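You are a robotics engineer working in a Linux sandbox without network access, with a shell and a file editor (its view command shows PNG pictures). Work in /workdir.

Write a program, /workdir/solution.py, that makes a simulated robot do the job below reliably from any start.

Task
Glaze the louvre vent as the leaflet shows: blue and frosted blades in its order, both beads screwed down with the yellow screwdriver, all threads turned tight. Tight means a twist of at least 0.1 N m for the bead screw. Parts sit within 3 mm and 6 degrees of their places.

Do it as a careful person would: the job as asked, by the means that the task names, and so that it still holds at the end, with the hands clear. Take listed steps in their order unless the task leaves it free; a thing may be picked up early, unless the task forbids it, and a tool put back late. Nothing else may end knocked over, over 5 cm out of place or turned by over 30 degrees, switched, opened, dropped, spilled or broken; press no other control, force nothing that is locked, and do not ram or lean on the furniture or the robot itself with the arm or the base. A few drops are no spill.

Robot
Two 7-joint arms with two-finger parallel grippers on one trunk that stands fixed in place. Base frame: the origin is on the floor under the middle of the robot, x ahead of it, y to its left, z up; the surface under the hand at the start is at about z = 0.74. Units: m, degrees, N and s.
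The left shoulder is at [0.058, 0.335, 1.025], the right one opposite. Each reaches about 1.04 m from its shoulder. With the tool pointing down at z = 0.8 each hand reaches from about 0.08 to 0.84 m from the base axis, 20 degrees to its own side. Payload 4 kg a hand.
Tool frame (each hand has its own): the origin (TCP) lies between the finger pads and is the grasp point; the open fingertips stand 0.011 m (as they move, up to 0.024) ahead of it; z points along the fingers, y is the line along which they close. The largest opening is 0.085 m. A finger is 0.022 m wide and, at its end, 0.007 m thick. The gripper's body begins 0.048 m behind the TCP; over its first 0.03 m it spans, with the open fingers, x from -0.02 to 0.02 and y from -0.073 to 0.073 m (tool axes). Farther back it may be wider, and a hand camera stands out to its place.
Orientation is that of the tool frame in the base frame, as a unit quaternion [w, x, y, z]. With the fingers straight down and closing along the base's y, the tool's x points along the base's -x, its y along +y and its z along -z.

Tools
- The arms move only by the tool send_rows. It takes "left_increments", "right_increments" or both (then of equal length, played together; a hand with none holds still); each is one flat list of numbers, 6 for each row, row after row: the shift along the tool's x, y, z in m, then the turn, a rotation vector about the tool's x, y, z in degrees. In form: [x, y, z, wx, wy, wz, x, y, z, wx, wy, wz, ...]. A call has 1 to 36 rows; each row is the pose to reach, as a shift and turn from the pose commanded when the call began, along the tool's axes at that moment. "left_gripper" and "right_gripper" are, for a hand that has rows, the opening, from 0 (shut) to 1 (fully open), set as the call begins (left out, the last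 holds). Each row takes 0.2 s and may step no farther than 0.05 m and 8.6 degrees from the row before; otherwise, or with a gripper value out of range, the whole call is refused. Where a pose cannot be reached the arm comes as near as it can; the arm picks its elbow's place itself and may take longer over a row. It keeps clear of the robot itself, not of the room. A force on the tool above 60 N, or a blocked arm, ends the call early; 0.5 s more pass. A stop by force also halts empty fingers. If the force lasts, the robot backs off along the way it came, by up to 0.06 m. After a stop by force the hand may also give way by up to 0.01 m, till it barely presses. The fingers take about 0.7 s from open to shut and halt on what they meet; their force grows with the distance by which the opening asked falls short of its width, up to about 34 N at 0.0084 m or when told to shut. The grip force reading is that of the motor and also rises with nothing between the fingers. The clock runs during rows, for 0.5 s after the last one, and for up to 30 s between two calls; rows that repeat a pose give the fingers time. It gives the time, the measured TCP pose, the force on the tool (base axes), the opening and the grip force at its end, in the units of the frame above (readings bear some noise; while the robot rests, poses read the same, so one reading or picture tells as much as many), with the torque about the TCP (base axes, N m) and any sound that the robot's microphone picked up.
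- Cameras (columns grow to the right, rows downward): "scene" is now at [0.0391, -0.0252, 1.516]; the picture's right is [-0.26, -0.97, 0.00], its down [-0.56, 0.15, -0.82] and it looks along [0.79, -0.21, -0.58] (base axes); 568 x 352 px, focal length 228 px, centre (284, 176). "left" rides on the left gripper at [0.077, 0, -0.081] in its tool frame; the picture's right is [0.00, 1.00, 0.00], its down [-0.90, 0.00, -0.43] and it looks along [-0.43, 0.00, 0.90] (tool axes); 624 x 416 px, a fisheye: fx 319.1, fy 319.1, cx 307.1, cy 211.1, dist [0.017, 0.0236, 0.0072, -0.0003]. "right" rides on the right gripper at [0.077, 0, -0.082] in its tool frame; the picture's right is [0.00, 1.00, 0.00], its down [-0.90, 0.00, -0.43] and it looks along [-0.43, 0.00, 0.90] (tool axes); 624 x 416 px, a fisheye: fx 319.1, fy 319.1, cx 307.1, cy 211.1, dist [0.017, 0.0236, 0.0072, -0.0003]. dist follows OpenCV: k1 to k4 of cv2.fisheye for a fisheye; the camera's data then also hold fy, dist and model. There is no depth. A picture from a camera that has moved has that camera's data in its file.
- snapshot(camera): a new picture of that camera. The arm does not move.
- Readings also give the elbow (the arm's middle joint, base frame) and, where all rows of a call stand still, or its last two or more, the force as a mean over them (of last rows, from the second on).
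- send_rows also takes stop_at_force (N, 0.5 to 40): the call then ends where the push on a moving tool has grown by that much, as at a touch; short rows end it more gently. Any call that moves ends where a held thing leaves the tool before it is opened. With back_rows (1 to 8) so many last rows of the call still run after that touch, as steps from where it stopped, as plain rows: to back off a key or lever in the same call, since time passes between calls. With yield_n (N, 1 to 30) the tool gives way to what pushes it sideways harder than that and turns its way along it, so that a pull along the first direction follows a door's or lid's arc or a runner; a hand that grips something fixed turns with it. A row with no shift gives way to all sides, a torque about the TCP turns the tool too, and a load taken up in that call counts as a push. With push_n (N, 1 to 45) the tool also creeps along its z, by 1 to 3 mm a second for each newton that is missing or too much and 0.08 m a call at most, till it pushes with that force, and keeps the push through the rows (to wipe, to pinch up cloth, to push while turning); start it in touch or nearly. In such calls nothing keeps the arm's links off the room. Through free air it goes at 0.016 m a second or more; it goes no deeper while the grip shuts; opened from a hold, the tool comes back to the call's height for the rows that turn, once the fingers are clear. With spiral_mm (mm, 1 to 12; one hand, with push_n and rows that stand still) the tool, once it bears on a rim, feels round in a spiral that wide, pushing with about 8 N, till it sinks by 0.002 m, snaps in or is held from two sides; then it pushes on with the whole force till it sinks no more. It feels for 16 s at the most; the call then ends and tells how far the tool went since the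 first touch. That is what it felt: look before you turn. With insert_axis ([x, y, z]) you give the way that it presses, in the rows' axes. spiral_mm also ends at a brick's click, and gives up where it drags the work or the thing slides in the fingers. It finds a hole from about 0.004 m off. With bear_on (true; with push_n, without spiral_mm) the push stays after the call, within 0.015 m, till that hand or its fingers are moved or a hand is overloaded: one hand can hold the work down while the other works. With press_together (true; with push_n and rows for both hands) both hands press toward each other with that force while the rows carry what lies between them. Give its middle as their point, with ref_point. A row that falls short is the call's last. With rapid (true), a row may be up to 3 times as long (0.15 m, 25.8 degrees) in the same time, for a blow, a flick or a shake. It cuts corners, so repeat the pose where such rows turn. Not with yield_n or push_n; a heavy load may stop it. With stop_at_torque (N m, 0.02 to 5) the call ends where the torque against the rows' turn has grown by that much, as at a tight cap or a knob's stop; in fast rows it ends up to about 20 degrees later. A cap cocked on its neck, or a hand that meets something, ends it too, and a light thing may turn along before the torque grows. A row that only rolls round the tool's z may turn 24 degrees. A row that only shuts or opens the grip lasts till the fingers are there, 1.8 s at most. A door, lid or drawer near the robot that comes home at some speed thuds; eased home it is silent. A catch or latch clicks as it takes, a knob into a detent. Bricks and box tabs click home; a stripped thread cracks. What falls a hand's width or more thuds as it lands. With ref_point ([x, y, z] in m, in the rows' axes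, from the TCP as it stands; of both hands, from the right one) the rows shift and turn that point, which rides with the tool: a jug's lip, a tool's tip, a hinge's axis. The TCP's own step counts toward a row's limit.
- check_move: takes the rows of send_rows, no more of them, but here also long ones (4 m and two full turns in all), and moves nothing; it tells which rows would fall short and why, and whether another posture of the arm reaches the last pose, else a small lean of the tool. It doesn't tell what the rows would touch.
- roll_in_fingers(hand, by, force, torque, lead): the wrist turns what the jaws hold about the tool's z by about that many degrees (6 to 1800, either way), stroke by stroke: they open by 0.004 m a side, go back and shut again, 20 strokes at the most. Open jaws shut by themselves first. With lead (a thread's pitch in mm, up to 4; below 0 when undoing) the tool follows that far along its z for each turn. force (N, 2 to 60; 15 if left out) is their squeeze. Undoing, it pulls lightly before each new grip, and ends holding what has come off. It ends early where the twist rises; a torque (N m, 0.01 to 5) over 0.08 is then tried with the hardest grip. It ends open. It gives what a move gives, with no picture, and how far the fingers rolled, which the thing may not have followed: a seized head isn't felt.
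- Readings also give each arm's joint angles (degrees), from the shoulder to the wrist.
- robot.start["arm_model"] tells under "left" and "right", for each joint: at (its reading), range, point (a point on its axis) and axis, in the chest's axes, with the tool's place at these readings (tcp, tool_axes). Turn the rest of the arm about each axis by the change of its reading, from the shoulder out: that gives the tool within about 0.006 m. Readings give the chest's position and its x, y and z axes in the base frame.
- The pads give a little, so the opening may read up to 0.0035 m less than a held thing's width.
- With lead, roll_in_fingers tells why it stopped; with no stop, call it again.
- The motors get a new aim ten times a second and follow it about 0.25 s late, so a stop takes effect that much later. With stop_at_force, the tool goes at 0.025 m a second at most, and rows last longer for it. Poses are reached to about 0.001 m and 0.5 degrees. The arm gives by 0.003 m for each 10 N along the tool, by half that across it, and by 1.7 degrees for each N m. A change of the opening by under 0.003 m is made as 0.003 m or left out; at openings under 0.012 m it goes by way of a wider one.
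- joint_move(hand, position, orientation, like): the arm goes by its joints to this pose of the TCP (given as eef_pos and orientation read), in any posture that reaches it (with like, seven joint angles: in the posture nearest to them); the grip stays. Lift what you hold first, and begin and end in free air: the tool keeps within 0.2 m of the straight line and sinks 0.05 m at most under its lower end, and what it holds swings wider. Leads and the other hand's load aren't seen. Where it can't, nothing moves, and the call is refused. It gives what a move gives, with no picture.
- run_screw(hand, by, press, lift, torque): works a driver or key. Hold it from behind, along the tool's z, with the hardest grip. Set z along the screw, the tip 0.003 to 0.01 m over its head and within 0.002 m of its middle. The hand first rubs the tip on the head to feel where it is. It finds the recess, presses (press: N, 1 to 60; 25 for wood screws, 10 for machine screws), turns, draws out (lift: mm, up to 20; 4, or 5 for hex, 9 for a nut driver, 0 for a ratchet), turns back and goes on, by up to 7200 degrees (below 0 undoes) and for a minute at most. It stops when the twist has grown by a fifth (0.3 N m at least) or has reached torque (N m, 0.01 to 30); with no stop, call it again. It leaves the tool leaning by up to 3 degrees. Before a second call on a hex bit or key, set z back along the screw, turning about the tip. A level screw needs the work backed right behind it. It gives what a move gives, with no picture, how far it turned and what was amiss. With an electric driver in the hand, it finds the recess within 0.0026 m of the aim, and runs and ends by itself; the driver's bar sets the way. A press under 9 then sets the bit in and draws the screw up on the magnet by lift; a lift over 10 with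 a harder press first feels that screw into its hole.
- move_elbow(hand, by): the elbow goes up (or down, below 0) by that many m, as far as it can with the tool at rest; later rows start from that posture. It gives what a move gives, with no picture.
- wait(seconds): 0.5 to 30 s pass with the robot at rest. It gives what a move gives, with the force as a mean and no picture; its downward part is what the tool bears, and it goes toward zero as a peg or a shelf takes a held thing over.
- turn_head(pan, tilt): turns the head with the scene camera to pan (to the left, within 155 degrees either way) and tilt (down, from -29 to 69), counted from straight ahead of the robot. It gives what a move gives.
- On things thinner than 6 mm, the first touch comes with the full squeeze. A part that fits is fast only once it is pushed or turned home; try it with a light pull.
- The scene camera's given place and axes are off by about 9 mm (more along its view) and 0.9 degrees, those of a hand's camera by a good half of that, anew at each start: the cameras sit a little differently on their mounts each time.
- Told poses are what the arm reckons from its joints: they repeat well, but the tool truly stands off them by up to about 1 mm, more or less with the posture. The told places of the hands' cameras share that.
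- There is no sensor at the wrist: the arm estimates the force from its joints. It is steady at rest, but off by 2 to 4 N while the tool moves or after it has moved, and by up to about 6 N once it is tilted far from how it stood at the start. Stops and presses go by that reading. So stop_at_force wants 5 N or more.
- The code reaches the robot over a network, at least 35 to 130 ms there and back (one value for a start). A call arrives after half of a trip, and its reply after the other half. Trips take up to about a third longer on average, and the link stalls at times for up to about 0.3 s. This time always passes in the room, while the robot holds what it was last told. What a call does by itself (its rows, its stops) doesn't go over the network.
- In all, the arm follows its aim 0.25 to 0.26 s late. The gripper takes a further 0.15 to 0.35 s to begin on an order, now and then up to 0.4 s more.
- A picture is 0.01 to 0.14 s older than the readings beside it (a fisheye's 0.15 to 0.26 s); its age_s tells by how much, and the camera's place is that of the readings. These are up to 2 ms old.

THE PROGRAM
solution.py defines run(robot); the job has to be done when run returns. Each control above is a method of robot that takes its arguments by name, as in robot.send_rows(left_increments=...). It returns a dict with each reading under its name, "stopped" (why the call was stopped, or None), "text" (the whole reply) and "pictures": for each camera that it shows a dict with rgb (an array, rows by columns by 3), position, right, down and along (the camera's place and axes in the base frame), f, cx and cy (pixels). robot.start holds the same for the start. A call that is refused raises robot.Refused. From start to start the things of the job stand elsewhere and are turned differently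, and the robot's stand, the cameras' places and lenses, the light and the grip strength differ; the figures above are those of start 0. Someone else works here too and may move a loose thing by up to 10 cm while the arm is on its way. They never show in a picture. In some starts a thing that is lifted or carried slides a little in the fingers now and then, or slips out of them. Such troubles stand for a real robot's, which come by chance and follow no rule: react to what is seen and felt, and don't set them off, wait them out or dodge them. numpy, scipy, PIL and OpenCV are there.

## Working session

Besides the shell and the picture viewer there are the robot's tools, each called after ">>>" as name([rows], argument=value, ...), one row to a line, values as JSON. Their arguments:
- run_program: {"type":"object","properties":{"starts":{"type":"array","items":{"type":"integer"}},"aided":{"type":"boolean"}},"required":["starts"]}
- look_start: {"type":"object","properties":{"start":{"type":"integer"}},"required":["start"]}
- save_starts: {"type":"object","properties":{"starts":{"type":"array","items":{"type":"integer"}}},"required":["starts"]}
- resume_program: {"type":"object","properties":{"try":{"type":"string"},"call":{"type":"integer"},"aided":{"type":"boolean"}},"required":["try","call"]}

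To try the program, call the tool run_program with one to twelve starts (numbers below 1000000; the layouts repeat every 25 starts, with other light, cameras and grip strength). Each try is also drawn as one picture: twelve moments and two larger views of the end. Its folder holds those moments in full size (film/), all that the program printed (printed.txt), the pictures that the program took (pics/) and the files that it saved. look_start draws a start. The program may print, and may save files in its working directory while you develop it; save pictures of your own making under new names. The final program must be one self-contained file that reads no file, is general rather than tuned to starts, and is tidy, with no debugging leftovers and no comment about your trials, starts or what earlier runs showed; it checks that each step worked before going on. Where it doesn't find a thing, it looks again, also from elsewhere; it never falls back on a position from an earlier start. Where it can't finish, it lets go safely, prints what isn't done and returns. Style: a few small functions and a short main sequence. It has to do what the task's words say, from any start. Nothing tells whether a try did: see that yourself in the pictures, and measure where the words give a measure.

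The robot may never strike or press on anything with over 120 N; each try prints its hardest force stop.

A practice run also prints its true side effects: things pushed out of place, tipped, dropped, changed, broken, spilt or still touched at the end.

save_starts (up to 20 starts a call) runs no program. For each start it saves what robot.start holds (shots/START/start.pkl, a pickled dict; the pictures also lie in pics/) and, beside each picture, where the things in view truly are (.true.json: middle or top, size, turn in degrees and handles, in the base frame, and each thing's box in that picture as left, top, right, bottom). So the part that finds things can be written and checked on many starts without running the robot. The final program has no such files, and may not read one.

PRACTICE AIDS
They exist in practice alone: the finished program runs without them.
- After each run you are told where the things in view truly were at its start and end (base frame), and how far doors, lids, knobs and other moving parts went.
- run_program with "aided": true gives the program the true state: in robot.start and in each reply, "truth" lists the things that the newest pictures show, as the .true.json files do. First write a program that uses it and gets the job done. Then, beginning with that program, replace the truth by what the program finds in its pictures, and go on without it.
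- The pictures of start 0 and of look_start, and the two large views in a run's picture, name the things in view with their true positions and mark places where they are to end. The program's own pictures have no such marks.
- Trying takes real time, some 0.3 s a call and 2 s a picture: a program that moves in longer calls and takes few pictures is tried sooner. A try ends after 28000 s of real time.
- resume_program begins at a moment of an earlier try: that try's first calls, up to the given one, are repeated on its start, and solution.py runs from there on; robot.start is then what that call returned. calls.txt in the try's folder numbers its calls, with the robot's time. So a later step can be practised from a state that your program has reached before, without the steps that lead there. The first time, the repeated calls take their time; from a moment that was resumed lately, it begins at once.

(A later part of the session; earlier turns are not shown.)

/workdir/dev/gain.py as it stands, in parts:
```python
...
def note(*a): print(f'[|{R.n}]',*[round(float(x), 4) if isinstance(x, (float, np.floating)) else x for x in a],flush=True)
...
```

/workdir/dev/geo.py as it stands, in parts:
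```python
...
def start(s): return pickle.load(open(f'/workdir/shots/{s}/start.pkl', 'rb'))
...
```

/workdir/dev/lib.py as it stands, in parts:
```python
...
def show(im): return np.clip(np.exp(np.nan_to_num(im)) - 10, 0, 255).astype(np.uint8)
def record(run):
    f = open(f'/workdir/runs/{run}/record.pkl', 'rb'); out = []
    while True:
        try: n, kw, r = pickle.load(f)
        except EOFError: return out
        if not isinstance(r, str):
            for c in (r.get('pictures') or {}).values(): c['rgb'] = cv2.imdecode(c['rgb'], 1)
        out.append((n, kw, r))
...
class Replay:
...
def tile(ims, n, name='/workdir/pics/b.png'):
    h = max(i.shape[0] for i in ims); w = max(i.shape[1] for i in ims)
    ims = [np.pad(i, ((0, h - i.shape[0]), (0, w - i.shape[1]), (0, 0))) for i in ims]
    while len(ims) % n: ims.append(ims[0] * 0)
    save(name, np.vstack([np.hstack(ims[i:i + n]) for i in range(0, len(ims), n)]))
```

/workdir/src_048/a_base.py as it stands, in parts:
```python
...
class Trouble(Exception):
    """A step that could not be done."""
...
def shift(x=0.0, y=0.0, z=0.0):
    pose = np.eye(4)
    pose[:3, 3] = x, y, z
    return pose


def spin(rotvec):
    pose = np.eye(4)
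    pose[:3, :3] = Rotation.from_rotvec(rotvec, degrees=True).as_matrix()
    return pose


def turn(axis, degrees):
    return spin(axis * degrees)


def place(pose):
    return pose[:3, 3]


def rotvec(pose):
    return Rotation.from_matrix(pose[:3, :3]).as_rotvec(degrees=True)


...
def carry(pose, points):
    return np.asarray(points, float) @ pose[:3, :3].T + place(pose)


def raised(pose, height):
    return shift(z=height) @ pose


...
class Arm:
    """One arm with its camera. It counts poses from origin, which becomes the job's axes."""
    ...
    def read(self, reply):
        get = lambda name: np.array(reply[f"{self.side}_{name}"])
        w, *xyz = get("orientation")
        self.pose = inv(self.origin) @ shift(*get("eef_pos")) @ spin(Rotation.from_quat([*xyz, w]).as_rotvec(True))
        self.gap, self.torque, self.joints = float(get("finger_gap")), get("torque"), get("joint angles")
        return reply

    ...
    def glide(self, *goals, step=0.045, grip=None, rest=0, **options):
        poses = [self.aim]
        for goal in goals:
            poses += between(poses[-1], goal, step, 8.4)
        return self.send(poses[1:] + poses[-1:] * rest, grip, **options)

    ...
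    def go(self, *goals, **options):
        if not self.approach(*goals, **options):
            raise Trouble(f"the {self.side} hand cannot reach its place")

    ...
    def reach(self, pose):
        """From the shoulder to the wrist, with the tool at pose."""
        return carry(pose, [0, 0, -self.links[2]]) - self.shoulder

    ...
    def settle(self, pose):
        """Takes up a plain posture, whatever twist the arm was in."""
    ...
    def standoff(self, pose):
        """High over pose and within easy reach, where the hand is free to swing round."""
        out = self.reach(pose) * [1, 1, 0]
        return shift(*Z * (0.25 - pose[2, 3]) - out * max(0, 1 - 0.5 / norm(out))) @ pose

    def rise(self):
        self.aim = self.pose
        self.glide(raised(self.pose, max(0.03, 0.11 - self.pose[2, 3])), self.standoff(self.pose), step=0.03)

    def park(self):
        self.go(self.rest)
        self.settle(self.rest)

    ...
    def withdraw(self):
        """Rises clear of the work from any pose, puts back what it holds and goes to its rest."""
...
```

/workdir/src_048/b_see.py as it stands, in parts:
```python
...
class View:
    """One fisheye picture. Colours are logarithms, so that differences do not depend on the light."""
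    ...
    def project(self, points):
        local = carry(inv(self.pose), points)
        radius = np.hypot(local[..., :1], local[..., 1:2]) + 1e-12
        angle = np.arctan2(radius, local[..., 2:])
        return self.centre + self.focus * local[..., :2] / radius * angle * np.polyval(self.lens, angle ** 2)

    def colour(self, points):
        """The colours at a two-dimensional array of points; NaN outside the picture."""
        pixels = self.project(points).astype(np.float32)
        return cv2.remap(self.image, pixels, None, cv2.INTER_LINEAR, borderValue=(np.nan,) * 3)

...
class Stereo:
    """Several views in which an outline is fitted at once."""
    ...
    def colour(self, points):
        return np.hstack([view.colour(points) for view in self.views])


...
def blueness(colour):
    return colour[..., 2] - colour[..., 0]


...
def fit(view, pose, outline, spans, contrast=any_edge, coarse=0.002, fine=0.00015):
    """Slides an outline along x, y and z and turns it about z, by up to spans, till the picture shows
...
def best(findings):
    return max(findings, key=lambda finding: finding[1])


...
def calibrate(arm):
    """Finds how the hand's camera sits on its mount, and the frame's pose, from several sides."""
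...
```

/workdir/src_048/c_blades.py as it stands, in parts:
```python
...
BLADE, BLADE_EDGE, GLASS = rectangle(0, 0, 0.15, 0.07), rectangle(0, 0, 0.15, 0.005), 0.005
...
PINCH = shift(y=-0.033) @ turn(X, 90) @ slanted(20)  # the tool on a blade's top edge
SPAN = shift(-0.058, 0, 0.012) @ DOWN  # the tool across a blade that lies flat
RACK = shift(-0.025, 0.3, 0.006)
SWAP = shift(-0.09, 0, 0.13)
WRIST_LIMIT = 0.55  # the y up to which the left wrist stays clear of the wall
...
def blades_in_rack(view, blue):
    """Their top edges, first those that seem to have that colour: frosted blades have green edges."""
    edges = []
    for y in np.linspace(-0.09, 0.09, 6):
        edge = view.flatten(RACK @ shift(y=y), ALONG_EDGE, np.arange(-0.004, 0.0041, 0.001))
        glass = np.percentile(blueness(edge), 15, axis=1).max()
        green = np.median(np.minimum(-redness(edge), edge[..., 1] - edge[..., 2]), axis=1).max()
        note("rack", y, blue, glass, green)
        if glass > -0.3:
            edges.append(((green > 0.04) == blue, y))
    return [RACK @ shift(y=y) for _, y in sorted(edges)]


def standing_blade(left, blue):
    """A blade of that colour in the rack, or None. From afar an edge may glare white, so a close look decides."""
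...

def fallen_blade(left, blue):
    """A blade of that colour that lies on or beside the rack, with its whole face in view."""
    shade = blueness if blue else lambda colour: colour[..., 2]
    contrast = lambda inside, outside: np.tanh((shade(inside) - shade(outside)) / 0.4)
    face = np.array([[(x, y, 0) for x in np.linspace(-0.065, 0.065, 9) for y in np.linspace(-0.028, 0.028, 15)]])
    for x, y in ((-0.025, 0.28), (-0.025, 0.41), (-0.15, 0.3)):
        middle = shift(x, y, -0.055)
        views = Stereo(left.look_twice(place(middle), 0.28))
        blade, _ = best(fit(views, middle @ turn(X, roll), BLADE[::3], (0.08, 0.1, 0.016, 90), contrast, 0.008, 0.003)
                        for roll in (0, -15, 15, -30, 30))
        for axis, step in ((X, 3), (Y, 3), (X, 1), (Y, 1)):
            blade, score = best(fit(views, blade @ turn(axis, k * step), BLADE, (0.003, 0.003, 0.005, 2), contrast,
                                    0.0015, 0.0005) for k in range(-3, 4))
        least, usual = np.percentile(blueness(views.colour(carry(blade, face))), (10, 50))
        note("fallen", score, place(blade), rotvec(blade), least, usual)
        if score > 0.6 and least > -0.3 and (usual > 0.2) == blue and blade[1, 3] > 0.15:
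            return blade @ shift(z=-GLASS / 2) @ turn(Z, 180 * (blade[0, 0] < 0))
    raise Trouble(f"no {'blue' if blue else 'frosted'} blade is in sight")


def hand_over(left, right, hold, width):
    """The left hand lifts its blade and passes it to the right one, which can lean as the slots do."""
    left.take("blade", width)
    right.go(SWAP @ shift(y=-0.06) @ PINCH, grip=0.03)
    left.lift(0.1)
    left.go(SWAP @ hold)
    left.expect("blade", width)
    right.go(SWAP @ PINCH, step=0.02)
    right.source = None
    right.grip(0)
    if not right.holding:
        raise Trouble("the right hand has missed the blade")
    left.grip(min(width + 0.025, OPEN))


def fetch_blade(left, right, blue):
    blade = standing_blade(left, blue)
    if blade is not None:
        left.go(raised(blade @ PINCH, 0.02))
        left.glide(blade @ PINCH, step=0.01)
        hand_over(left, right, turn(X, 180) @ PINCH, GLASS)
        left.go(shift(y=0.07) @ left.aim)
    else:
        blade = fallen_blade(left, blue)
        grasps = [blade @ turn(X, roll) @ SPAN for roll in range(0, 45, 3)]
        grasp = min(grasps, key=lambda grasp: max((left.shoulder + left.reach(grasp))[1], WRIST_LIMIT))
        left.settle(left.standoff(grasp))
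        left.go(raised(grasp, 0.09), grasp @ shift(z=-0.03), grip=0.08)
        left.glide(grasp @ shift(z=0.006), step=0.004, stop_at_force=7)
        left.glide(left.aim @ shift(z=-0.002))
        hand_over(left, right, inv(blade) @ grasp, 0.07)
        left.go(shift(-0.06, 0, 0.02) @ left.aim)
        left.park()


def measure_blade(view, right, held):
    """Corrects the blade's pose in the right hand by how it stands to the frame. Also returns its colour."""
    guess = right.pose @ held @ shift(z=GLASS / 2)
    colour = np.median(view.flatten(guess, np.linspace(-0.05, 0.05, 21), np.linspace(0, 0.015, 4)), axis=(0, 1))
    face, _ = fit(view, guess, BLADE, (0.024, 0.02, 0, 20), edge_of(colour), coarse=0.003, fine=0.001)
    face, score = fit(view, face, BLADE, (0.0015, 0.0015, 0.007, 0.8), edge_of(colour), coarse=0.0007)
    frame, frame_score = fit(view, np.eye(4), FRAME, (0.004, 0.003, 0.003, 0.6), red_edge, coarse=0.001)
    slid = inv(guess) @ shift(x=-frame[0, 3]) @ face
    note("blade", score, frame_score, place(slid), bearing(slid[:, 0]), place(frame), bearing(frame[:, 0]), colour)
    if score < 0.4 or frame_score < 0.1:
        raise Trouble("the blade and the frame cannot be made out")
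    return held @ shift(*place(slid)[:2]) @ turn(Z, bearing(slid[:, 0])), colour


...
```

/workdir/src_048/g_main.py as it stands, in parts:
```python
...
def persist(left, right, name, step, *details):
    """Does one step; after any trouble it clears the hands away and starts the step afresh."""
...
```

```bash
cd /workdir; grep -H "^blade" runs/*/printed.txt | sed 's/; the commanded.*//' | awk -F: '{k=$0; c[k]++; if(c[k]==1) o[++n]=k} END{for(i=1;i<=n;i++) print c[o[i]], o[i]}' | sed 's#runs/##; s#/printed.txt##' | cut -c1-150 | tail -70; cat build.sh; cat final.py; cat dev/lib.py | head -60; cat dev/dry.py | head -60
```

```text
1 019_start1:blade 6: stopped in row 5 (left hand): the held thing left the tool
1 027_start33:blade 2: stopped in row 5 (left hand): the held thing left the tool; the comman
1 027_start42:blade 2: stopped in row 5 (left hand): the held thing left the tool; the comman
2 027_start45:blade 1: the blade does not go into its slots
4 027_start45:blade 1: the blade and the frame cannot be made out
1 028_start66:blade 3: stopped in row 5 (left hand): the held thing left the tool; the comman
1 028_start66:blade 5: stopped in row 5 (left hand): the held thing left the tool; the comman
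1 028_start67:blade 3: stopped in row 5 (left hand): the held thing left the tool; the comman
1 028_start71:blade 2: stopped in row 5 (left hand): the held thing left the tool; the comman
1 028_start71:blade 5: stopped in row 5 (left hand): the held thing left the tool; the comman
1 028_start71:blade 6: stopped in row 5 (left hand): the held thing left the tool; the comman
1 028_start73:blade 2: stopped in row 5 (left hand): the held thing left the tool; the comman
1 029_start80:blade 6: stopped in row 5 (left hand): the held thing left the tool; the comman
1 029_start83:blade 4: stopped in row 5 (left hand): the held thing left the tool; the comman
1 029_start96:blade 5: stopped in row 5 (left hand): the held thing left the tool; the comman
1 031_start71:blade 2: stopped in row 5 (left hand): the held thing left the tool; the comman
1 031_start71:blade 5: stopped in row 5 (left hand): the held thing left the tool; the comman
1 031_start71:blade 6: stopped in row 5 (left hand): the held thing left the tool; the comman
1 032_start71:blade 2: stopped in row 5 (left hand): the held thing left the tool; the comman
1 032_start71:blade 5: stopped in row 5 (left hand): the held thing left the tool; the comman
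1 032_start71:blade 6: stopped in row 5 (left hand): the held thing left the tool; the comman
1 033_start71:blade 2: stopped in row 5 (left hand): the held thing left the tool; the comman
1 033_start71:blade 5: stopped in row 5 (left hand): the held thing left the tool; the comman
1 033_start71:blade 6: stopped in row 5 (left hand): the held thing left the tool; the comman
1 034_start105:blade 5: stopped in row 5 (left hand): the held thing left the tool
1 034_start114:blade 3: stopped in row 5 (left hand): the held thing left the tool
2 036_start132:blade 6: stopped in row 5 (left hand): the held thing left the tool
1 036_start138:blade 4: stopped in row 5 (left hand): the held thing left the tool
1 036_start143:blade 4: stopped in row 5 (left hand): the held thing left the tool
1 039_start172:blade 2: stopped in row 5 (left hand): the held thing left the tool
8 039_start172:blade 5: no frosted blade is in sight
1 040_start172:blade 2: stopped in row 5 (left hand): the held thing left the tool
8 045_start179:blade 1: the blade in the hand has the wrong colour
8 045_start182:blade 1: the blade in the hand has the wrong colour
2 050_start222:blade 1: stopped in row 5 (left hand): the held thing left the tool
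1 050_start239:blade 2: stopped in row 5 (left hand): the held thing left the tool
8 050_start239:blade 5: no frosted blade is in sight
#!/bin/bash
# usage: build.sh "REPLAY value" parts...
r=$1; shift; cd /workdir/src; { cat "$@"; echo "REPLAY = $r"; cat dev_wrap.py; } > ../solution.py; python -m py_compile ../solution.py
"""Builds the self-contained solution.py from src, without the development notes."""
import ast, re
text = "".join(open(f"/workdir/src/{n}.py").read() for n in "a_base b_see c_blades d_beads e_screws f_driver g_main".split())
text = "".join(l for l in text.splitlines(True) if not l.lstrip().startswith("note(")).rstrip() + "\n"
assert "note(" not in text
tree = ast.parse(text)
assert max(map(len, text.splitlines())) <= 120, [l for l in text.splitlines() if len(l) > 120]
for f in ast.walk(tree):
    if isinstance(f, ast.FunctionDef):
        st = {n.id for n in ast.walk(f) if isinstance(n, ast.Name) and isinstance(n.ctx, ast.Store)}
        ld = {n.id for n in ast.walk(f) if isinstance(n, ast.Name) and isinstance(n.ctx, ast.Load)}
        if st - ld - {"_"}: print("unused in", f.name, st - ld - {"_"})
names = [n.name for n in ast.walk(tree) if isinstance(n, (ast.FunctionDef, ast.ClassDef))]
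names += [n.id for s in tree.body if isinstance(s, ast.Assign) for t in s.targets for n in ast.walk(t) if isinstance(n, ast.Name)]
print("used once:", [n for n in names if len(re.findall(rf"\b{n}\b", text)) < 2])
open("/workdir/solution.py", "w").write(text)
print(len(text.splitlines()), "lines")
import sys, pickle, json, time; sys.path.insert(0,'/workdir/dev')
from geo import truth, board, start, save
import glob, os
for f in sorted(glob.glob('/workdir/src/[a-g]_*.py')): exec(compile(open(f).read(), f, 'exec'))
np.set_printoptions(precision=4, suppress=True, linewidth=220)
def note(*a): print(*[round(float(x), 4) if isinstance(x, (float, np.floating)) else x for x in a])
def show(im): return np.clip(np.exp(np.nan_to_num(im)) - 10, 0, 255).astype(np.uint8)
def record(run):
    f = open(f'/workdir/runs/{run}/record.pkl', 'rb'); out = []
    while True:
        try: n, kw, r = pickle.load(f)
        except EOFError: return out
        if not isinstance(r, str):
            for c in (r.get('pictures') or {}).values(): c['rgb'] = cv2.imdecode(c['rgb'], 1)
        out.append((n, kw, r))
class Done(BaseException): pass
class Replay:
    Refused = RuntimeError
    def __init__(s, run): s.rec = record(run); s.n = 0; s.start = s.rec[0][2]
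    def __getattr__(s, name):
        def call(**kw):
            s.n += 1
            if s.n >= len(s.rec) or s.rec[s.n][0] != name: raise Done((s.n, name))
            if isinstance(s.rec[s.n][2], str): raise RuntimeError(s.rec[s.n][2])
            return s.rec[s.n][2]
        return call
def tile(ims, n, name='/workdir/pics/b.png'):
    h = max(i.shape[0] for i in ims); w = max(i.shape[1] for i in ims)
    ims = [np.pad(i, ((0, h - i.shape[0]), (0, w - i.shape[1]), (0, 0))) for i in ims]
    while len(ims) % n: ims.append(ims[0] * 0)
    save(name, np.vstack([np.hstack(ims[i:i + n]) for i in range(0, len(ims), n)]))
exec(open('/workdir/dev/lib.py').read())
from fk import FK
class Fake:
    Refused=RuntimeError
    def __init__(s,n):
        s.start=start(n); s.K={a:FK(s.start,a) for a in('left','right')}; s.q={a:np.array(s.start[a+'_joint angles'],float) for a in s.K}; s.log=[]; s.tag=''
    def T(s,a):
        p,R,pts,_=s.K[a].fk(np.radians(s.q[a])); T=shift(*p); T[:3,:3]=R; return T,pts
    def rec(s,a):
        T,pts=s.T(a); s.log.append((s.tag,a,s.q[a].copy(),pts[3].copy(),pts[5].copy(),norm(pts[5]-pts[1])))
    def reply(s):
        r={'stopped':None}
        for a in s.K:
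            T,_=s.T(a); x,y,z,w=Rotation.from_matrix(T[:3,:3]).as_quat()
            r.update({a+'_eef_pos':place(T),a+'_orientation':[w,x,y,z],a+'_finger_gap':0.01,a+'_torque':[0,0,0],a+'_joint angles':s.q[a]})
        return r
    def send_rows(s,**k):
        for a in s.K:
            if a+'_increments' in k:
                T0,_=s.T(a)
                for r in np.reshape(k[a+'_increments'],(-1,6)):
                    G=T0@shift(*r[:3])@spin(r[3:]); s.q[a]=s.K[a].follow(s.q[a],place(G),G[:3,:3],n=2); s.rec(a)
        return s.reply()
    def joint_move(s,hand,position,orientation,like):
        w,*v=orientation; s.q[hand]=s.K[hand].follow(like,np.array(position),Rotation.from_quat([*v,w]).as_matrix(),n=3); return s.reply()
    def move_elbow(s,hand,by):
        K=s.K[hand]; T,_=s.T(hand)
        for _ in range(80):
            q=np.radians(s.q[hand]); tp,tR,pts,axs=K.fk(q); J=np.vstack([np.cross(axs,tp-pts).T,axs.T]); n=np.linalg.svd(J)[2][-1]
            dz=(K.fk(q+n*1e-3)[2][3][2]-pts[3][2])/1e-3*np.sign(by)
            if abs(dz)<0.008: break
            s.q[hand]=K.follow(np.degrees(q+n*np.sign(dz)*0.04),place(T),T[:3,:3],n=1); s.rec(hand)
        return s.reply()
    def report(s,by):
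        for tag in dict.fromkeys(l[0] for l in s.log):
            for a in s.K:
                L=[l for l in s.log if l[0]==tag and l[1]==a]
                if not L: continue
                q=np.array([l[2] for l in L]); e=np.array([l[3] for l in L]); sp=[l[5] for l in L]
                print(f"  {tag:8s}{a[0]} elbow y-by {e[:,1].min()-by:.2f}..{e[:,1].max()-by:.2f} z>{e[:,2].min():.2f} span {min(sp):.2f}..{max(sp):.3f} q",' '.join(f'{a:.0f}:{b:.0f}' for a,b in zip(q.min(0),q.max(0))))
class Dummy:
    def flatten(s,*a): return np.zeros((3,3,3))+[0,0,1.]
Arm.look=lambda s:Dummy(); Arm.expect=lambda *a:None; note=lambda *a:print(*a) if a[0]=="MISS" else None
fit=lambda view,pose,*a,**k:(pose,1)
def setup(n):
    r=Fake(n); left,right=Arm(r,'left'),Arm(r,'right'); bx,by=board(n)
    left.settle(shift(0.56, 0.2, 1.04) @ slanted(30)); right.settle(shift(0.56, -0.22, 1.06) @ slanted(35))
    for a in (left,right): a.rebase(shift(bx+0.025,by,0.819))
    return r,left,right,by
```

```bash
cd /workdir; sed -n 1,60p runs/050_start239/calls.txt | cut -c1-100 | paste - - - -; ls runs/050_start239/pics | grep png | tr '\n' ' '; cat runs/050_start239/pics/176_left.json; ls runs | tail -30 | tr '\n' ' '
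```

```text
1 7.5 s joint_move	2 18.2 s joint_move	3 19.8 s send_rows	4 19.9 s snapshot
5 23.4 s send_rows	6 24.8 s joint_move	7 26.7 s send_rows	8 26.8 s snapshot
9 29.2 s move_elbow	10 31.4 s send_rows	11 31.5 s snapshot	12 32.7 s move_elbow
13 35.1 s send_rows	14 35.1 s snapshot	15 36.3 s move_elbow	16 38.7 s send_rows
17 38.8 s snapshot	18 39.7 s move_elbow	19 42.1 s send_rows	20 42.2 s snapshot
21 45.4 s move_elbow	22 58.4 s send_rows	23 58.5 s snapshot	24 61.0 s send_rows
25 70.5 s joint_move	26 72.8 s send_rows	27 72.9 s snapshot	28 74.6 s move_elbow
29 76.9 s send_rows	30 77.0 s snapshot	31 78.6 s move_elbow	32 81.0 s send_rows
33 81.0 s snapshot	34 82.1 s move_elbow	35 84.5 s send_rows	36 84.6 s snapshot
37 85.5 s move_elbow	38 87.8 s send_rows	39 87.8 s snapshot	40 90.9 s move_elbow
41 103.7 s send_rows	42 104.9 s joint_move	43 106.8 s send_rows	44 106.9 s snapshot
45 108.7 s send_rows	46 108.7 s snapshot	47 109.7 s send_rows	48 110.9 s send_rows
49 112.3 s send_rows	50 115.2 s send_rows	51 116.8 s send_rows	52 119.7 s send_rows
53 121.1 s send_rows	54 122.5 s send_rows	55 123.8 s send_rows	56 124.8 s send_rows
57 126.7 s send_rows	58 128.5 s send_rows	59 129.4 s move_elbow	60 129.5 s snapshot
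000_left.png 000_right.png 000_scene.png 006_right.png 011_right.png 015_right.png 019_right.png 022_right.png 026_right.png 030_right.png 035_left.png 039_left.png 042_left.png 046_left.png 050_left.png 056_left.png 058_left.png 075_left.png 081_left.png 084_left.png 086_left.png 099_left.png 101_left.png 117_left.png 123_left.png 125_left.png 127_left.png 143_left.png 149_left.png 151_left.png 153_left.png 168_left.png 174_left.png 176_left.png 178_left.png 180_left.png 182_left.png 184_left.png 187_left.png 189_left.png 191_left.png 193_left.png 195_left.png 198_left.png 200_left.png 207_left.png 209_left.png 211_left.png 213_left.png 215_left.png 217_left.png 219_left.png 221_left.png 224_left.png 226_left.png 228_left.png 230_left.png 237_left.png 239_left.png 241_left.png 243_left.png 245_left.png 247_left.png 250_left.png 252_left.png 254_left.png 256_left.png 258_left.png 261_left.png 267_left.png 269_left.png 271_left.png 273_left.png 276_left.png 278_left.png 280_left.png 282_left.png 284_left.png 286_left.png 289_left.png 291_left.png 297_left.png 299_left.png 301_left.png 303_left.png 306_left.png 308_left.png 310_left.png 312_left.png 314_left.png 316_left.png 318_left.png 321_left.png 327_left.png 329_left.png 331_left.png 333_left.png 335_left.png 337_left.png 340_left.png 342_left.png 344_left.png 346_left.png 348_left.png 350_left.png 357_left.png 359_left.png 361_left.png 363_left.png 365_left.png 367_left.png 369_left.png 371_left.png 374_left.png 376_left.png 378_left.png 380_left.png 386_left.png 388_left.png 390_left.png 393_left.png 395_left.png 397_left.png 399_left.png 401_left.png 403_left.png 405_left.png 407_left.png 409_left.png {"position": [0.7341, 0.2503, 1.0754], "right": [-0.0034, -1.0, -0.0012], "down": [-0.9962, 0.0033, 0.0873], "along":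 [-0.0873, 0.0015, -0.9962], "f": 319.1, "cx": 307.1, "cy": 211.1, "fy": 319.1, "dist": [0.017, 0.0236, 0.0072, -0.0003], "model": "fisheye", "age_s": 0.214}045_start190 045_start196 045_start197 045_start199 046_start188 047_start188 049_start179 049_start182 049_start200 049_start203 049_start206 049_start208 049_start209 049_start211 049_start213 049_start217 049_start218 049_start219 050_start220 050_start221 050_start222 050_start223 050_start224 050_start226 050_start227 050_start230 050_start235 050_start237 050_start239 050_start241 
```

```bash
cd /workdir; cat > dev/ln.py <<'E'
exec(open('/workdir/dev/lib.py').read())
from PIL import Image
def pic(run, n, side='left'):
    p = json.load(open(f'/workdir/runs/{run}/pics/{n:03d}_{side}.json')); p['rgb'] = np.array(Image.open(f'/workdir/runs/{run}/pics/{n:03d}_{side}.png').convert('RGB')); return p
class Mock:
    side, sign = 'left', 1
    def __init__(s, run, origin): s.run, s.origin, s.mount, s.queue, s.joints = run, origin, np.eye(4), [], 0
    def look_from(s, *a, **k): return View(pic(s.run, s.queue.pop(0)), s.origin, s.mount)
    def look_twice(s, *a): return [s.look_from(), s.look_from()]
    def lift_elbow(s): pass
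    def rebase(s, f): s.origin = s.origin @ f
left = Mock('050_start239', shift(0.77, -0.05, 0.819)); left.queue = [35, 39, 42, 46, 50]; calibrate(left)
if __name__ == '__main__':
    ims = []
    for pair in ((189, 191), (193, 195), (198, 200)):
        left.queue = list(pair); v = left.look_twice(); ims += [show(w.image) for w in v]; print([place(w.pose) for w in v])
    tile(ims, 2, '/tmp/b.png')
    shade = lambda colour: colour[..., 2]
    contrast = lambda inside, outside: np.tanh((shade(inside) - shade(outside)) / 0.4)
    left.queue = [189, 191]; views = Stereo(left.look_twice())
    for roll in (-75, -60, -45, -30, 0, 30, 45, 60, 75):
        t = time.time()
        middle = shift(-0.025, 0.28, -0.03)
        b, s = fit(views, middle @ turn(X, roll), BLADE[::3], (0.08, 0.1, 0.016, 90), contrast, 0.008, 0.003); print(roll, s, place(b), time.time() - t)
E
python dev/ln.py
```

```text
calibrate left 29 0.1971 [-0.5346  2.587   4.7791  0.2953  0.0973  0.311   1.1092  1.1668 -0.0435] [ 0.7711 -0.0488  0.819 ] -0.0435
[array([-0.0673,  0.3648,  0.2031]), array([-0.0665,  0.197 ,  0.203 ])]
[array([-0.0667,  0.493 ,  0.2049]), array([-0.066 ,  0.3268,  0.2039])]
[array([-0.1925,  0.3842,  0.2025]), array([-0.1908,  0.2159,  0.2038])]
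-75 0.2865098 [-0.0676  0.2716  0.0631] 0.47745466232299805
-60 0.34860662 [-0.0411  0.2457  0.0293] 0.5192854404449463
-45 0.2895172 [-0.0036  0.2033  0.0017] 0.5692546367645264
-30 0.48823616 [-0.0063  0.205  -0.0113] 0.5484421253204346
0 0.4783399 [-0.0063  0.1954 -0.0087] 0.5688300132751465
30 0.27525112 [-0.0276  0.2798 -0.0301] 0.5365009307861328
45 0.24610907 [-0.0437  0.2497 -0.083 ] 0.5779180526733398
60 0.33045197 [-0.033   0.2675 -0.0197] 0.5800764560699463
75 0.27041078 [ 0.0531  0.2769 -0.0002] 0.553485631942749
```

View /tmp/b.png

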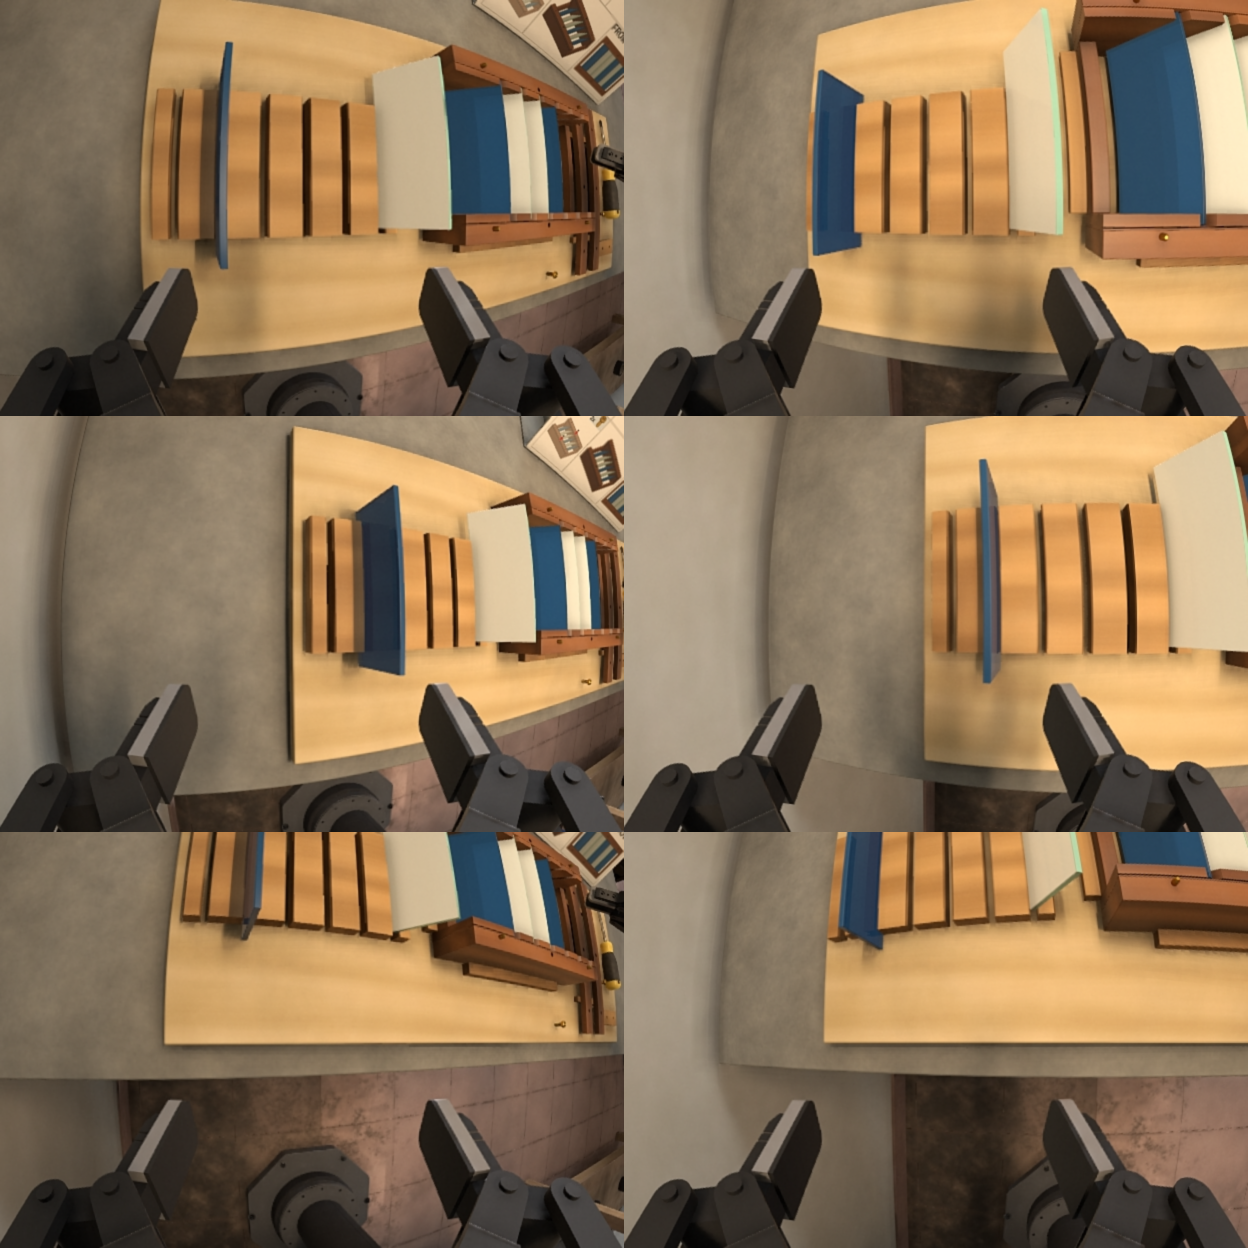

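>>> save_starts(starts=[239])

```text
shots/239: start.pkl, pics/000_scene.true.json, pics/000_right.true.json, pics/000_left.true.json
```

```bash
cd /workdir; python - <<'E'
s = open('src/c_blades.py').read()
a, b = s.index('def fallen_blade'), s.index('def hand_over')
s = s[:a] + '''def match_blade(views, blue, guesses, spans):
    """A blade of that colour near one of the guesses, with its whole face in view, or None."""
    shade = blueness if blue else lambda colour: colour[..., 2]
    contrast = lambda inside, outside: np.tanh((shade(inside) - shade(outside)) / 0.4)
    face = np.array([[(x, y, 0) for x in np.linspace(-0.065, 0.065, 9) for y in np.linspace(-0.028, 0.028, 15)]])
    blade, _ = best(fit(views, guess, BLADE[::3], spans, contrast, 0.008, 0.003) for guess in guesses)
    for axis, step in ((X, 3), (Y, 3), (X, 1), (Y, 1)):
        blade, score = best(fit(views, blade @ turn(axis, k * step), BLADE, (0.003, 0.003, 0.005, 2), contrast,
                                0.0015, 0.0005) for k in range(-3, 4))
    least, usual = np.percentile(blueness(views.colour(carry(blade, face))), (10, 50))
    note("fallen", score, place(blade), rotvec(blade), least, usual)
    if score > 0.6 and least > -0.3 and (usual > 0.2) == blue and blade[1, 3] > 0.15:
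        return blade @ shift(z=-GLASS / 2 * np.sign(blade[2, 2])) @ turn(Z, 180 * (blade[0, 0] < 0))


def fallen_blade(left, blue):
    """A blade of that colour that lies on or beside the rack, or leans in the mouth of one of its slots."""
    leaning = [([RACK @ shift(0, y, -0.057) @ turn(X, lean - 90) @ shift(y=-0.035) for lean in (-35, -20, 20, 35)],
                (0.04, 0.008, 0.008, 8)) for y in RACK_SLOTS]
    for x, y in ((-0.025, 0.28), (-0.025, 0.41), (-0.15, 0.3)):
        middle = shift(x, y, -0.055)
        views = Stereo(left.look_twice(place(middle), 0.28))
        lying = [middle @ turn(X, roll) for roll in (0, -15, 15, -30, 30)], (0.08, 0.1, 0.016, 90)
        for guesses, spans in (lying, *leaning):
            blade = match_blade(views, blue, guesses, spans)
            if blade is not None:
                return blade
    raise Trouble(f"no {'blue' if blue else 'frosted'} blade is in sight")


''' + s[b:]
a, b = s.index('def fetch_blade'), s.index('def measure_blade')
s = s[:a] + '''def pinch_blade(left, right, blade):
    """Takes an upright blade by its top edge."""
    if (left.shoulder + left.reach(blade @ PINCH))[1] > WRIST_LIMIT:
        raise Trouble("the blade leans too far toward the wall")
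    left.go(blade @ shift(y=-0.02) @ PINCH)
    left.glide(blade @ PINCH, step=0.01)
    hand_over(left, right, turn(X, 180) @ PINCH, GLASS)
    left.go(shift(y=0.07) @ left.aim)


def span_blade(left, right, blade):
    """Takes a lying blade by its two long edges."""
    grasps = [blade @ turn(X, roll) @ SPAN for roll in range(0, 45, 3)]
    grasp = min(grasps, key=lambda grasp: max((left.shoulder + left.reach(grasp))[1], WRIST_LIMIT))
    left.settle(left.standoff(grasp))
    left.go(raised(grasp, 0.09), grasp @ shift(z=-0.03), grip=0.08)
    left.glide(grasp @ shift(z=0.006), step=0.004, stop_at_force=7)
    left.glide(left.aim @ shift(z=-0.002))
    hand_over(left, right, inv(blade) @ grasp, 0.07)
    left.go(shift(-0.06, 0, 0.02) @ left.aim)
    left.park()


def fetch_blade(left, right, blue):
    blade = standing_blade(left, blue)
    if blade is None:
        blade = fallen_blade(left, blue)
        if blade[2, 1] > -0.7:
            return span_blade(left, right, blade)
        left.go(blade @ shift(y=-0.07) @ PINCH, grip=0.02)
    pinch_blade(left, right, blade)


''' + s[b:]
s = s.replace("RACK = shift(-0.025, 0.3, 0.006)\n", "RACK, RACK_SLOTS = shift(-0.025, 0.3, 0.006), np.linspace(-0.09, 0.09, 6)\n")
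s = s.replace("for y in np.linspace(-0.09, 0.09, 6):", "for y in RACK_SLOTS:")
open('src/c_blades.py', 'w').write(s)
E
cat > dev/ln2.py <<'E'
__name__ = 'x'
exec(open('/workdir/dev/ln.py').read())
print('true centre', carry(inv(left.origin), [0.765, 0.145, 0.797]))
for blue in (False, True):
  for pair in ((189, 191), (193, 195), (198, 200)):
    left.queue = list(pair); t = time.time(); print('--', blue, pair)
    try:
        b = fallen_blade(left, blue); print('FOUND', place(b), rotvec(b), b[2, 1], 'top', carry(b, [0, -0.035, 0]))
        left.queue = list(pair); v = left.look_twice(); ims = []
        for w in v:
            im = show(w.image).copy()
            for p in w.project(carry(b, np.array(BLADE)[:, :3])): cv2.circle(im, tuple(np.int32(p)), 1, (255, 0, 0), -1)
            ims.append(im)
        if not blue and pair[0] == 189: tile(ims, 2, '/tmp/b.png')
    except IndexError: print('none')
    print(time.time() - t)
E
python dev/ln2.py; python - <<'E'
import json,pickle,numpy as np
print([t for t in json.load(open('/workdir/shots/239/pics/000_scene.true.json'))][:3])
s=pickle.load(open('/workdir/shots/239/start.pkl','rb')); m=s['arm_model']['left']; j=np.array(m['point']); print(np.linalg.norm(np.diff([*j[1::2],m['tcp']],axis=0),axis=1))
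E
```

```text
calibrate left 29 0.1971 [-0.5346  2.587   4.7791  0.2953  0.0973  0.311   1.1092  1.1668 -0.0435] [ 0.7711 -0.0488  0.819 ] -0.0435
true centre [-0.0063  0.1938 -0.022 ]
-- False (189, 191)
fallen 0.4652 [-0.0058  0.1925 -0.0202] [-15.9965   0.9511  -0.4848] -0.8436 -0.309
fallen 0.6291 [-0.0058  0.1945 -0.0221] [-58.   0.   0.] -0.3316 -0.3078
fallen 0.3555 [-0.0058  0.2705 -0.0348] [-136.9999    0.0378    0.0428] -0.9044 -0.8392
fallen 0.3176 [-0.0088  0.3053 -0.022 ] [-124.9984    0.7126    0.371 ] -0.9016 -0.8449
fallen 0.368 [-0.0086  0.339  -0.0216] [-120.0015   -0.6774   -1.461 ] -0.8764 -0.6529
fallen 0.1836 [-0.0061  0.3421 -0.0176] [-69.9617   2.3213   1.231 ] -0.8394 -0.4196
fallen 0.18 [-0.0572  0.4131 -0.0172] [-134.9927    0.0265    0.86  ] -0.8242 -0.3003
none
15.939342975616455
-- False (193, 195)
fallen 0.4858 [-0.0062  0.1987 -0.0172] [-40.9802  -2.5695   1.98  ] -0.3294 -0.3019
fallen 0.6595 [-0.0061  0.1936 -0.0222] [-60.9585  -1.9702   0.7879] -0.3245 -0.3017
fallen 0.6588 [-0.0058  0.1937 -0.0221] [-60.9928  -1.9387   0.7767] -0.3243 -0.3015
fallen 0.307 [-0.0323  0.2613 -0.0202] [-62.9905   1.0758  -0.1733] -0.9295 -0.8332
fallen 0.305 [-0.0037  0.2951 -0.0414] [-79.9841  -1.2582  -0.4603] -0.8759 -0.8305
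fallen 0.2336 [-0.0337  0.3241 -0.0227] [-42.99     1.3044   0.6426] -0.8763 -0.8116
fallen 0.2616 [ 0.014   0.4127 -0.033 ] [-131.9995    0.3753    0.2105] -0.8752 -0.6269
none
17.005025625228882
-- False (198, 200)
fallen 0.4354 [-0.0505  0.3242 -0.0506] [ -2.3512   0.7807 -89.9702] -0.911 -0.8522
fallen 0.3825 [-0.005   0.1932 -0.0236] [-59.9925   2.6829  -0.0454] nan nan
fallen 0.2721 [-0.0164  0.2229 -0.0176] [-48.9581   2.8969   1.384 ] nan nan
fallen 0.2674 [-0.0162  0.26   -0.0161] [-55.9981  -0.5439  -1.0675] nan nan
fallen 0.2727 [-0.0109  0.3385 -0.0226] [-121.0027    0.2245    0.3084] nan nan
fallen 0.2335 [-0.0504  0.3278 -0.0287] [-45.0016   0.4602   0.4356] nan nan
fallen 0.1619 [-0.0065  0.3749 -0.0359] [-70.9986  -0.1414  -0.2942] nan nan
none
18.431097507476807
-- True (189, 191)
fallen 0.4433 [-0.0276  0.3819 -0.0564] [-19.     -0.006   0.001] -0.8758 0.3522
fallen 0.4365 [-0.0058  0.195  -0.0182] [-58.9998   0.173    0.3186] -0.3299 -0.3083
fallen 0.1732 [-0.0223  0.2283 -0.0116] [-60.9998  -0.2085  -0.2895] -0.8951 -0.6667
fallen 0.1381 [-0.0168  0.3056 -0.0131] [-128.0093   -1.0042   -1.6948] -0.9236 -0.8371
fallen 0.3994 [-0.0245  0.338  -0.0241] [-125.0046    0.2334   -1.2649] -0.8775 -0.6677
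fallen 0.3195 [-0.0264  0.3647 -0.0127] [-116.9958    0.045    -0.2915] -0.8621 -0.3033
fallen 0.2969 [-0.0271  0.3696 -0.0213] [-60.9998   0.1846   0.3133] -0.8759 0.4453
none
16.610193252563477
-- True (193, 195)
fallen 0.5187 [-0.0199  0.343  -0.0661] [-39.9999  -0.1152  -0.3346] -0.8606 -0.5983
fallen 0.4625 [-0.006   0.1974 -0.0167] [-60.9659   1.8272  -0.3359] -0.3248 -0.3011
fallen 0.3266 [-0.0064  0.2157 -0.0274] [-46.8219   5.4004  -0.3807] -0.8796 -0.3189
fallen 0.1911 [-0.0277  0.2614 -0.0191] [-63.005   -1.4869  -0.3142] -0.9245 -0.8331
fallen 0.2937 [-0.0266  0.3357 -0.0214] [-125.0072   -0.523    -1.6586] -0.8446 0.1882
fallen 0.3981 [-0.0261  0.3668 -0.0272] [-64.   0.   0.] -0.8903 -0.6012
fallen 0.4011 [-0.0245  0.3636 -0.0331] [-60.9911  -1.8051  -0.9979] -0.8692 -0.2682
none
16.737239360809326
-- True (198, 200)
fallen 0.3682 [-0.0481  0.3182 -0.0538] [  5.6064   2.2841 -88.0515] -0.9597 -0.8724
fallen 0.2272 [-0.0082  0.1936 -0.019 ] [-57.9957   1.0683  -0.2262] nan nan
fallen 0.2048 [-0.0158  0.2222 -0.0164] [-46.9999   0.1207   0.2914] nan nan
fallen 0.1726 [-0.0432  0.3037 -0.0262] [-132.9996    0.3585    0.1485] nan nan
fallen 0.2378 [-0.0247  0.3383 -0.0306] [-132.992     1.2749    0.9336] nan nan
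fallen 0.2502 [-0.0274  0.3682 -0.0131] [-131.0863    0.6083    3.3042] nan nan
fallen 0.2079 [-0.0256  0.3487 -0.0185] [-82.0313  -2.9873  -7.421 ] nan nan
none
17.35119891166687
['time_s', 'things']
[0.42088666 0.31439189 0.30950168]
```

View /tmp/b.png

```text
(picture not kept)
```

```bash
cd /workdir; python - <<'E'
import glob,re,numpy as np,json
from PIL import Image
fro=[];blu=[]
for f in glob.glob('runs/0[34]*/notes.txt'):
    for l in open(f):
        if '] blade ' in l:
            m=re.findall(r'\[([^\]]*)\]',l)[-1].split()
            if len(m)==3:
                c=list(map(float,m)); b=c[2]-c[0]; (blu if b>0.35 else fro).append(b)
print(len(fro),np.percentile(fro,[0,1,5,50,95,100]).round(2),np.percentile(blu,[0,1,5,50,95,100]).round(2))
wood=[]
for d in sorted(glob.glob('runs/04[59]*')+glob.glob('runs/050*')+glob.glob('runs/036*')):
    p=sorted(glob.glob(d+'/pics/*_left.png'))
    if len(p)>7:
        im=np.log(np.array(Image.open(p[6]).convert('RGB'),float)+10)[30:55,260:360]
        wood.append(np.median(im[...,2]-im[...,0]))
print(len(wood),np.percentile(wood,[0,5,50,95,100]).round(2))
E
grep -h "fallen" runs/*/notes.txt | tail -12 | cut -c1-160
```

```text
216 [-0.27 -0.27 -0.19 -0.08  0.01  0.05] [0.74 0.75 0.79 0.92 1.03 1.09]
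48 [-0.61 -0.56 -0.43 -0.29 -0.2 ]
[131|55] fallen 0.444 [-0.0275  0.3233 -0.0657] [28.  0.  0.] -0.6546 -0.1642
[142|59] fallen 0.7195 [-0.0227  0.4246 -0.0574] [-29.9932  -1.1481  -0.3765] -0.0598 -0.0569
[170|72] fallen 0.5215 [-0.04    0.1994 -0.0496] [ 3.9999 -0.0698  0.9978] -0.6687 -0.3134
[181|76] fallen 0.8321 [ 0.0271  0.4718 -0.072 ] [-3.9994 -0.0671  0.9421] -0.0517 -0.0278
[211|89] fallen 0.5183 [-0.04    0.1994 -0.0496] [ 3.9999 -0.0698  0.9978] -0.6671 -0.3153
[220|93] fallen 0.8171 [ 0.0271  0.4718 -0.072 ] [-4.9994 -0.0753  0.9415] -0.0511 -0.0275
[136|55] fallen 0.4941 [-0.026   0.3245 -0.0678] [30.  0.  0.] -0.6667 -0.2033
[146|59] fallen 0.7447 [-0.0196  0.4283 -0.0553] [-33.   0.   0.] -0.0854 -0.0806
[175|72] fallen 0.4847 [-0.0421  0.1841 -0.0597] [15.      0.0454 -0.3447] -0.641 -0.3627
[185|76] fallen 0.8948 [-0.0122  0.4459 -0.0656] [-13.9996   0.1395   0.9927] -0.0752 -0.0696
[214|89] fallen 0.4891 [-0.0431  0.1847 -0.0524] [ 5.9968 -1.0172  0.294 ] -0.6654 -0.4046
[223|93] fallen 0.8973 [-0.0108  0.446  -0.0657] [-13.9991  -0.2227  -1.5845] -0.0751 -0.0691
```

```bash
cd /workdir; python - <<'E'
s = open('src/c_blades.py').read()
s = s.replace('''    """A blade of that colour near one of the guesses, with its whole face in view, or None."""''',
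'''    """The best fit of a blade near the guesses. Its score is 0 unless the whole face shows that colour."""''')
s = s.replace('''    if score > 0.6 and least > -0.3 and (usual > 0.2) == blue and blade[1, 3] > 0.15:
        return blade @ shift(z=-GLASS / 2 * np.sign(blade[2, 2])) @ turn(Z, 180 * (blade[0, 0] < 0))
''', '''    return blade, score * (least > -0.45 and (usual > 0.2) == blue and blade[1, 3] > 0.15)
''')
s = s.replace('''        for guesses, spans in (lying, *leaning):
            blade = match_blade(views, blue, guesses, spans)
            if blade is not None:
                return blade
''', '''        blade, score = best(match_blade(views, blue, *search) for search in (lying, *leaning))
        if score > 0.56:
            return blade @ shift(z=-GLASS / 2 * np.sign(blade[2, 2])) @ turn(Z, 180 * (blade[0, 0] < 0))
''')
open('src/c_blades.py', 'w').write(s)
E
cat > src/t_239.py <<'E'
_main = open('/workdir/src/g_main.py').read()
exec(_main)
def run(robot):
    import pickle
    robot.start = {**pickle.load(open('/workdir/shots/239/start.pkl', 'rb')), **robot.start}
    left, right = Arm(robot, "left"), Arm(robot, "right")
    order = []
    left.rise(); right.rise()
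    steps = [("reading the leaflet", survey, order), *((f"blade {number + 1}", fit_blade, number, order) for number in (4, 5))]
    while steps and persist(left, right, *steps[0]):
        steps.pop(0)
    left.withdraw(); right.withdraw()
E
sed -i 's/for blue in (False, True)/for blue in (False,)/; s/, (198, 200))/)/' dev/ln2.py; python dev/ln2.py | grep -v ^fallen
cat > dev/ln3.py <<'E'
exec(open('/workdir/dev/lib.py').read())
run_ = sys.argv[1]; stop = int(sys.argv[2])
_f = fallen_blade
def fallen_blade(l, blue):
    b = _f(l, blue); print('FOUND', blue, place(b), rotvec(b), b[2, 1]); raise Done
_n = note
note = lambda *a: _n(*a) if a[0] == 'fallen' else None
try: run(Replay(run_))
except Done as e: print('done', e)
E
grep -l fallen runs/*/notes.txt; ./b.sh None t_239.py
```

```text
calibrate left 29 0.1971 [-0.5346  2.587   4.7791  0.2953  0.0973  0.311   1.1092  1.1668 -0.0435] [ 0.7711 -0.0488  0.819 ] -0.0435
true centre [-0.0063  0.1938 -0.022 ]
-- False (189, 191)
FOUND [-0.0058  0.1923 -0.0234] [-58.   0.   0.] -0.848048096156426 top [-0.0058  0.1738  0.0063]
17.39999747276306
-- False (193, 195)
FOUND [-0.006   0.1914 -0.0234] [-60.9585  -1.9702   0.7879] -0.8742666069835743 top [-0.0062  0.1744  0.0072]
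17.42674231529236
runs/040_start172/notes.txt
runs/041_start134/notes.txt
runs/041_start141/notes.txt
runs/041_start146/notes.txt
runs/041_start147/notes.txt
runs/042_start134/notes.txt
runs/042_start141/notes.txt
runs/042_start146/notes.txt
runs/042_start147/notes.txt
runs/043_start134/notes.txt
runs/043_start146/notes.txt
runs/043_start147/notes.txt
runs/044_start134/notes.txt
runs/044_start147/notes.txt
```

View /tmp/b.png

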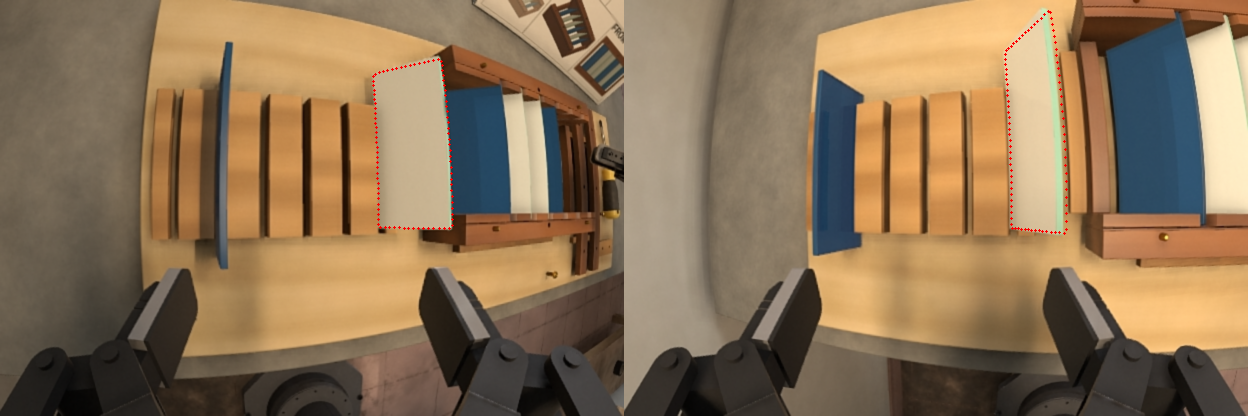

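```bash
cd /workdir; sed -i 's|shift(z=-GLASS / 2 \* np.sign(blade\[2, 2\]))|shift(z=-GLASS / 2 * blade[2, 2])|' src/c_blades.py; grep -n "GLASS / 2 \*" src/c_blades.py; ./b.sh None t_239.py
cat > dev/ln3.py <<'E'
exec(open('/workdir/dev/lib.py').read())
import re
run_ = sys.argv[1]
rec = record(run_); notes = open(f'/workdir/runs/{run_}/notes.txt').read().splitlines()
cal = [l for l in notes if 'calibrate left' in l][-1]
g = re.findall(r'\[([^\]]*)\]', cal); v = np.array(g[1].split(), float); o = np.array(g[2].split(), float); br = float(cal.split()[-1])
origin = shift(*o) @ turn(Z, br); mount = shift(*v[:3] / 1000) @ spin(v[3:6])
class M:
    def look_twice(s, spot, d):
        if s.used: raise Done
        s.used = True; return s.v
note = lambda *a: None
for l in notes:
    if '] fallen' in l:
        n = int(re.match(r'\[\d+\|(\d+)\]', l).group(1)); snaps = [k for k in range(n + 1) if rec[k][0] == 'snapshot'][-2:]
        print('OLD', l[:120])
        for blue in (False, True):
            m = M(); m.used = False; m.v = [View(rec[k][2]['pictures']['left'], origin, mount) for k in snaps]
            import builtins
            try: b = fallen_blade(m, blue); print('   NEW', blue, place(b), rotvec(b), round(b[2, 1], 2), flush=True)
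            except Done: print('   NEW', blue, None, flush=True)
E
nproc; mkdir -p /tmp/ln; for r in 040_start172 044_start134 044_start147 043_start146 042_start141; do OMP_NUM_THREADS=1 nohup python dev/ln3.py $r > /tmp/ln/$r.txt 2>&1 & done
```

```text
66:            return blade @ shift(z=-GLASS / 2 * blade[2, 2]) @ turn(Z, 180 * (blade[0, 0] < 0))
2
```

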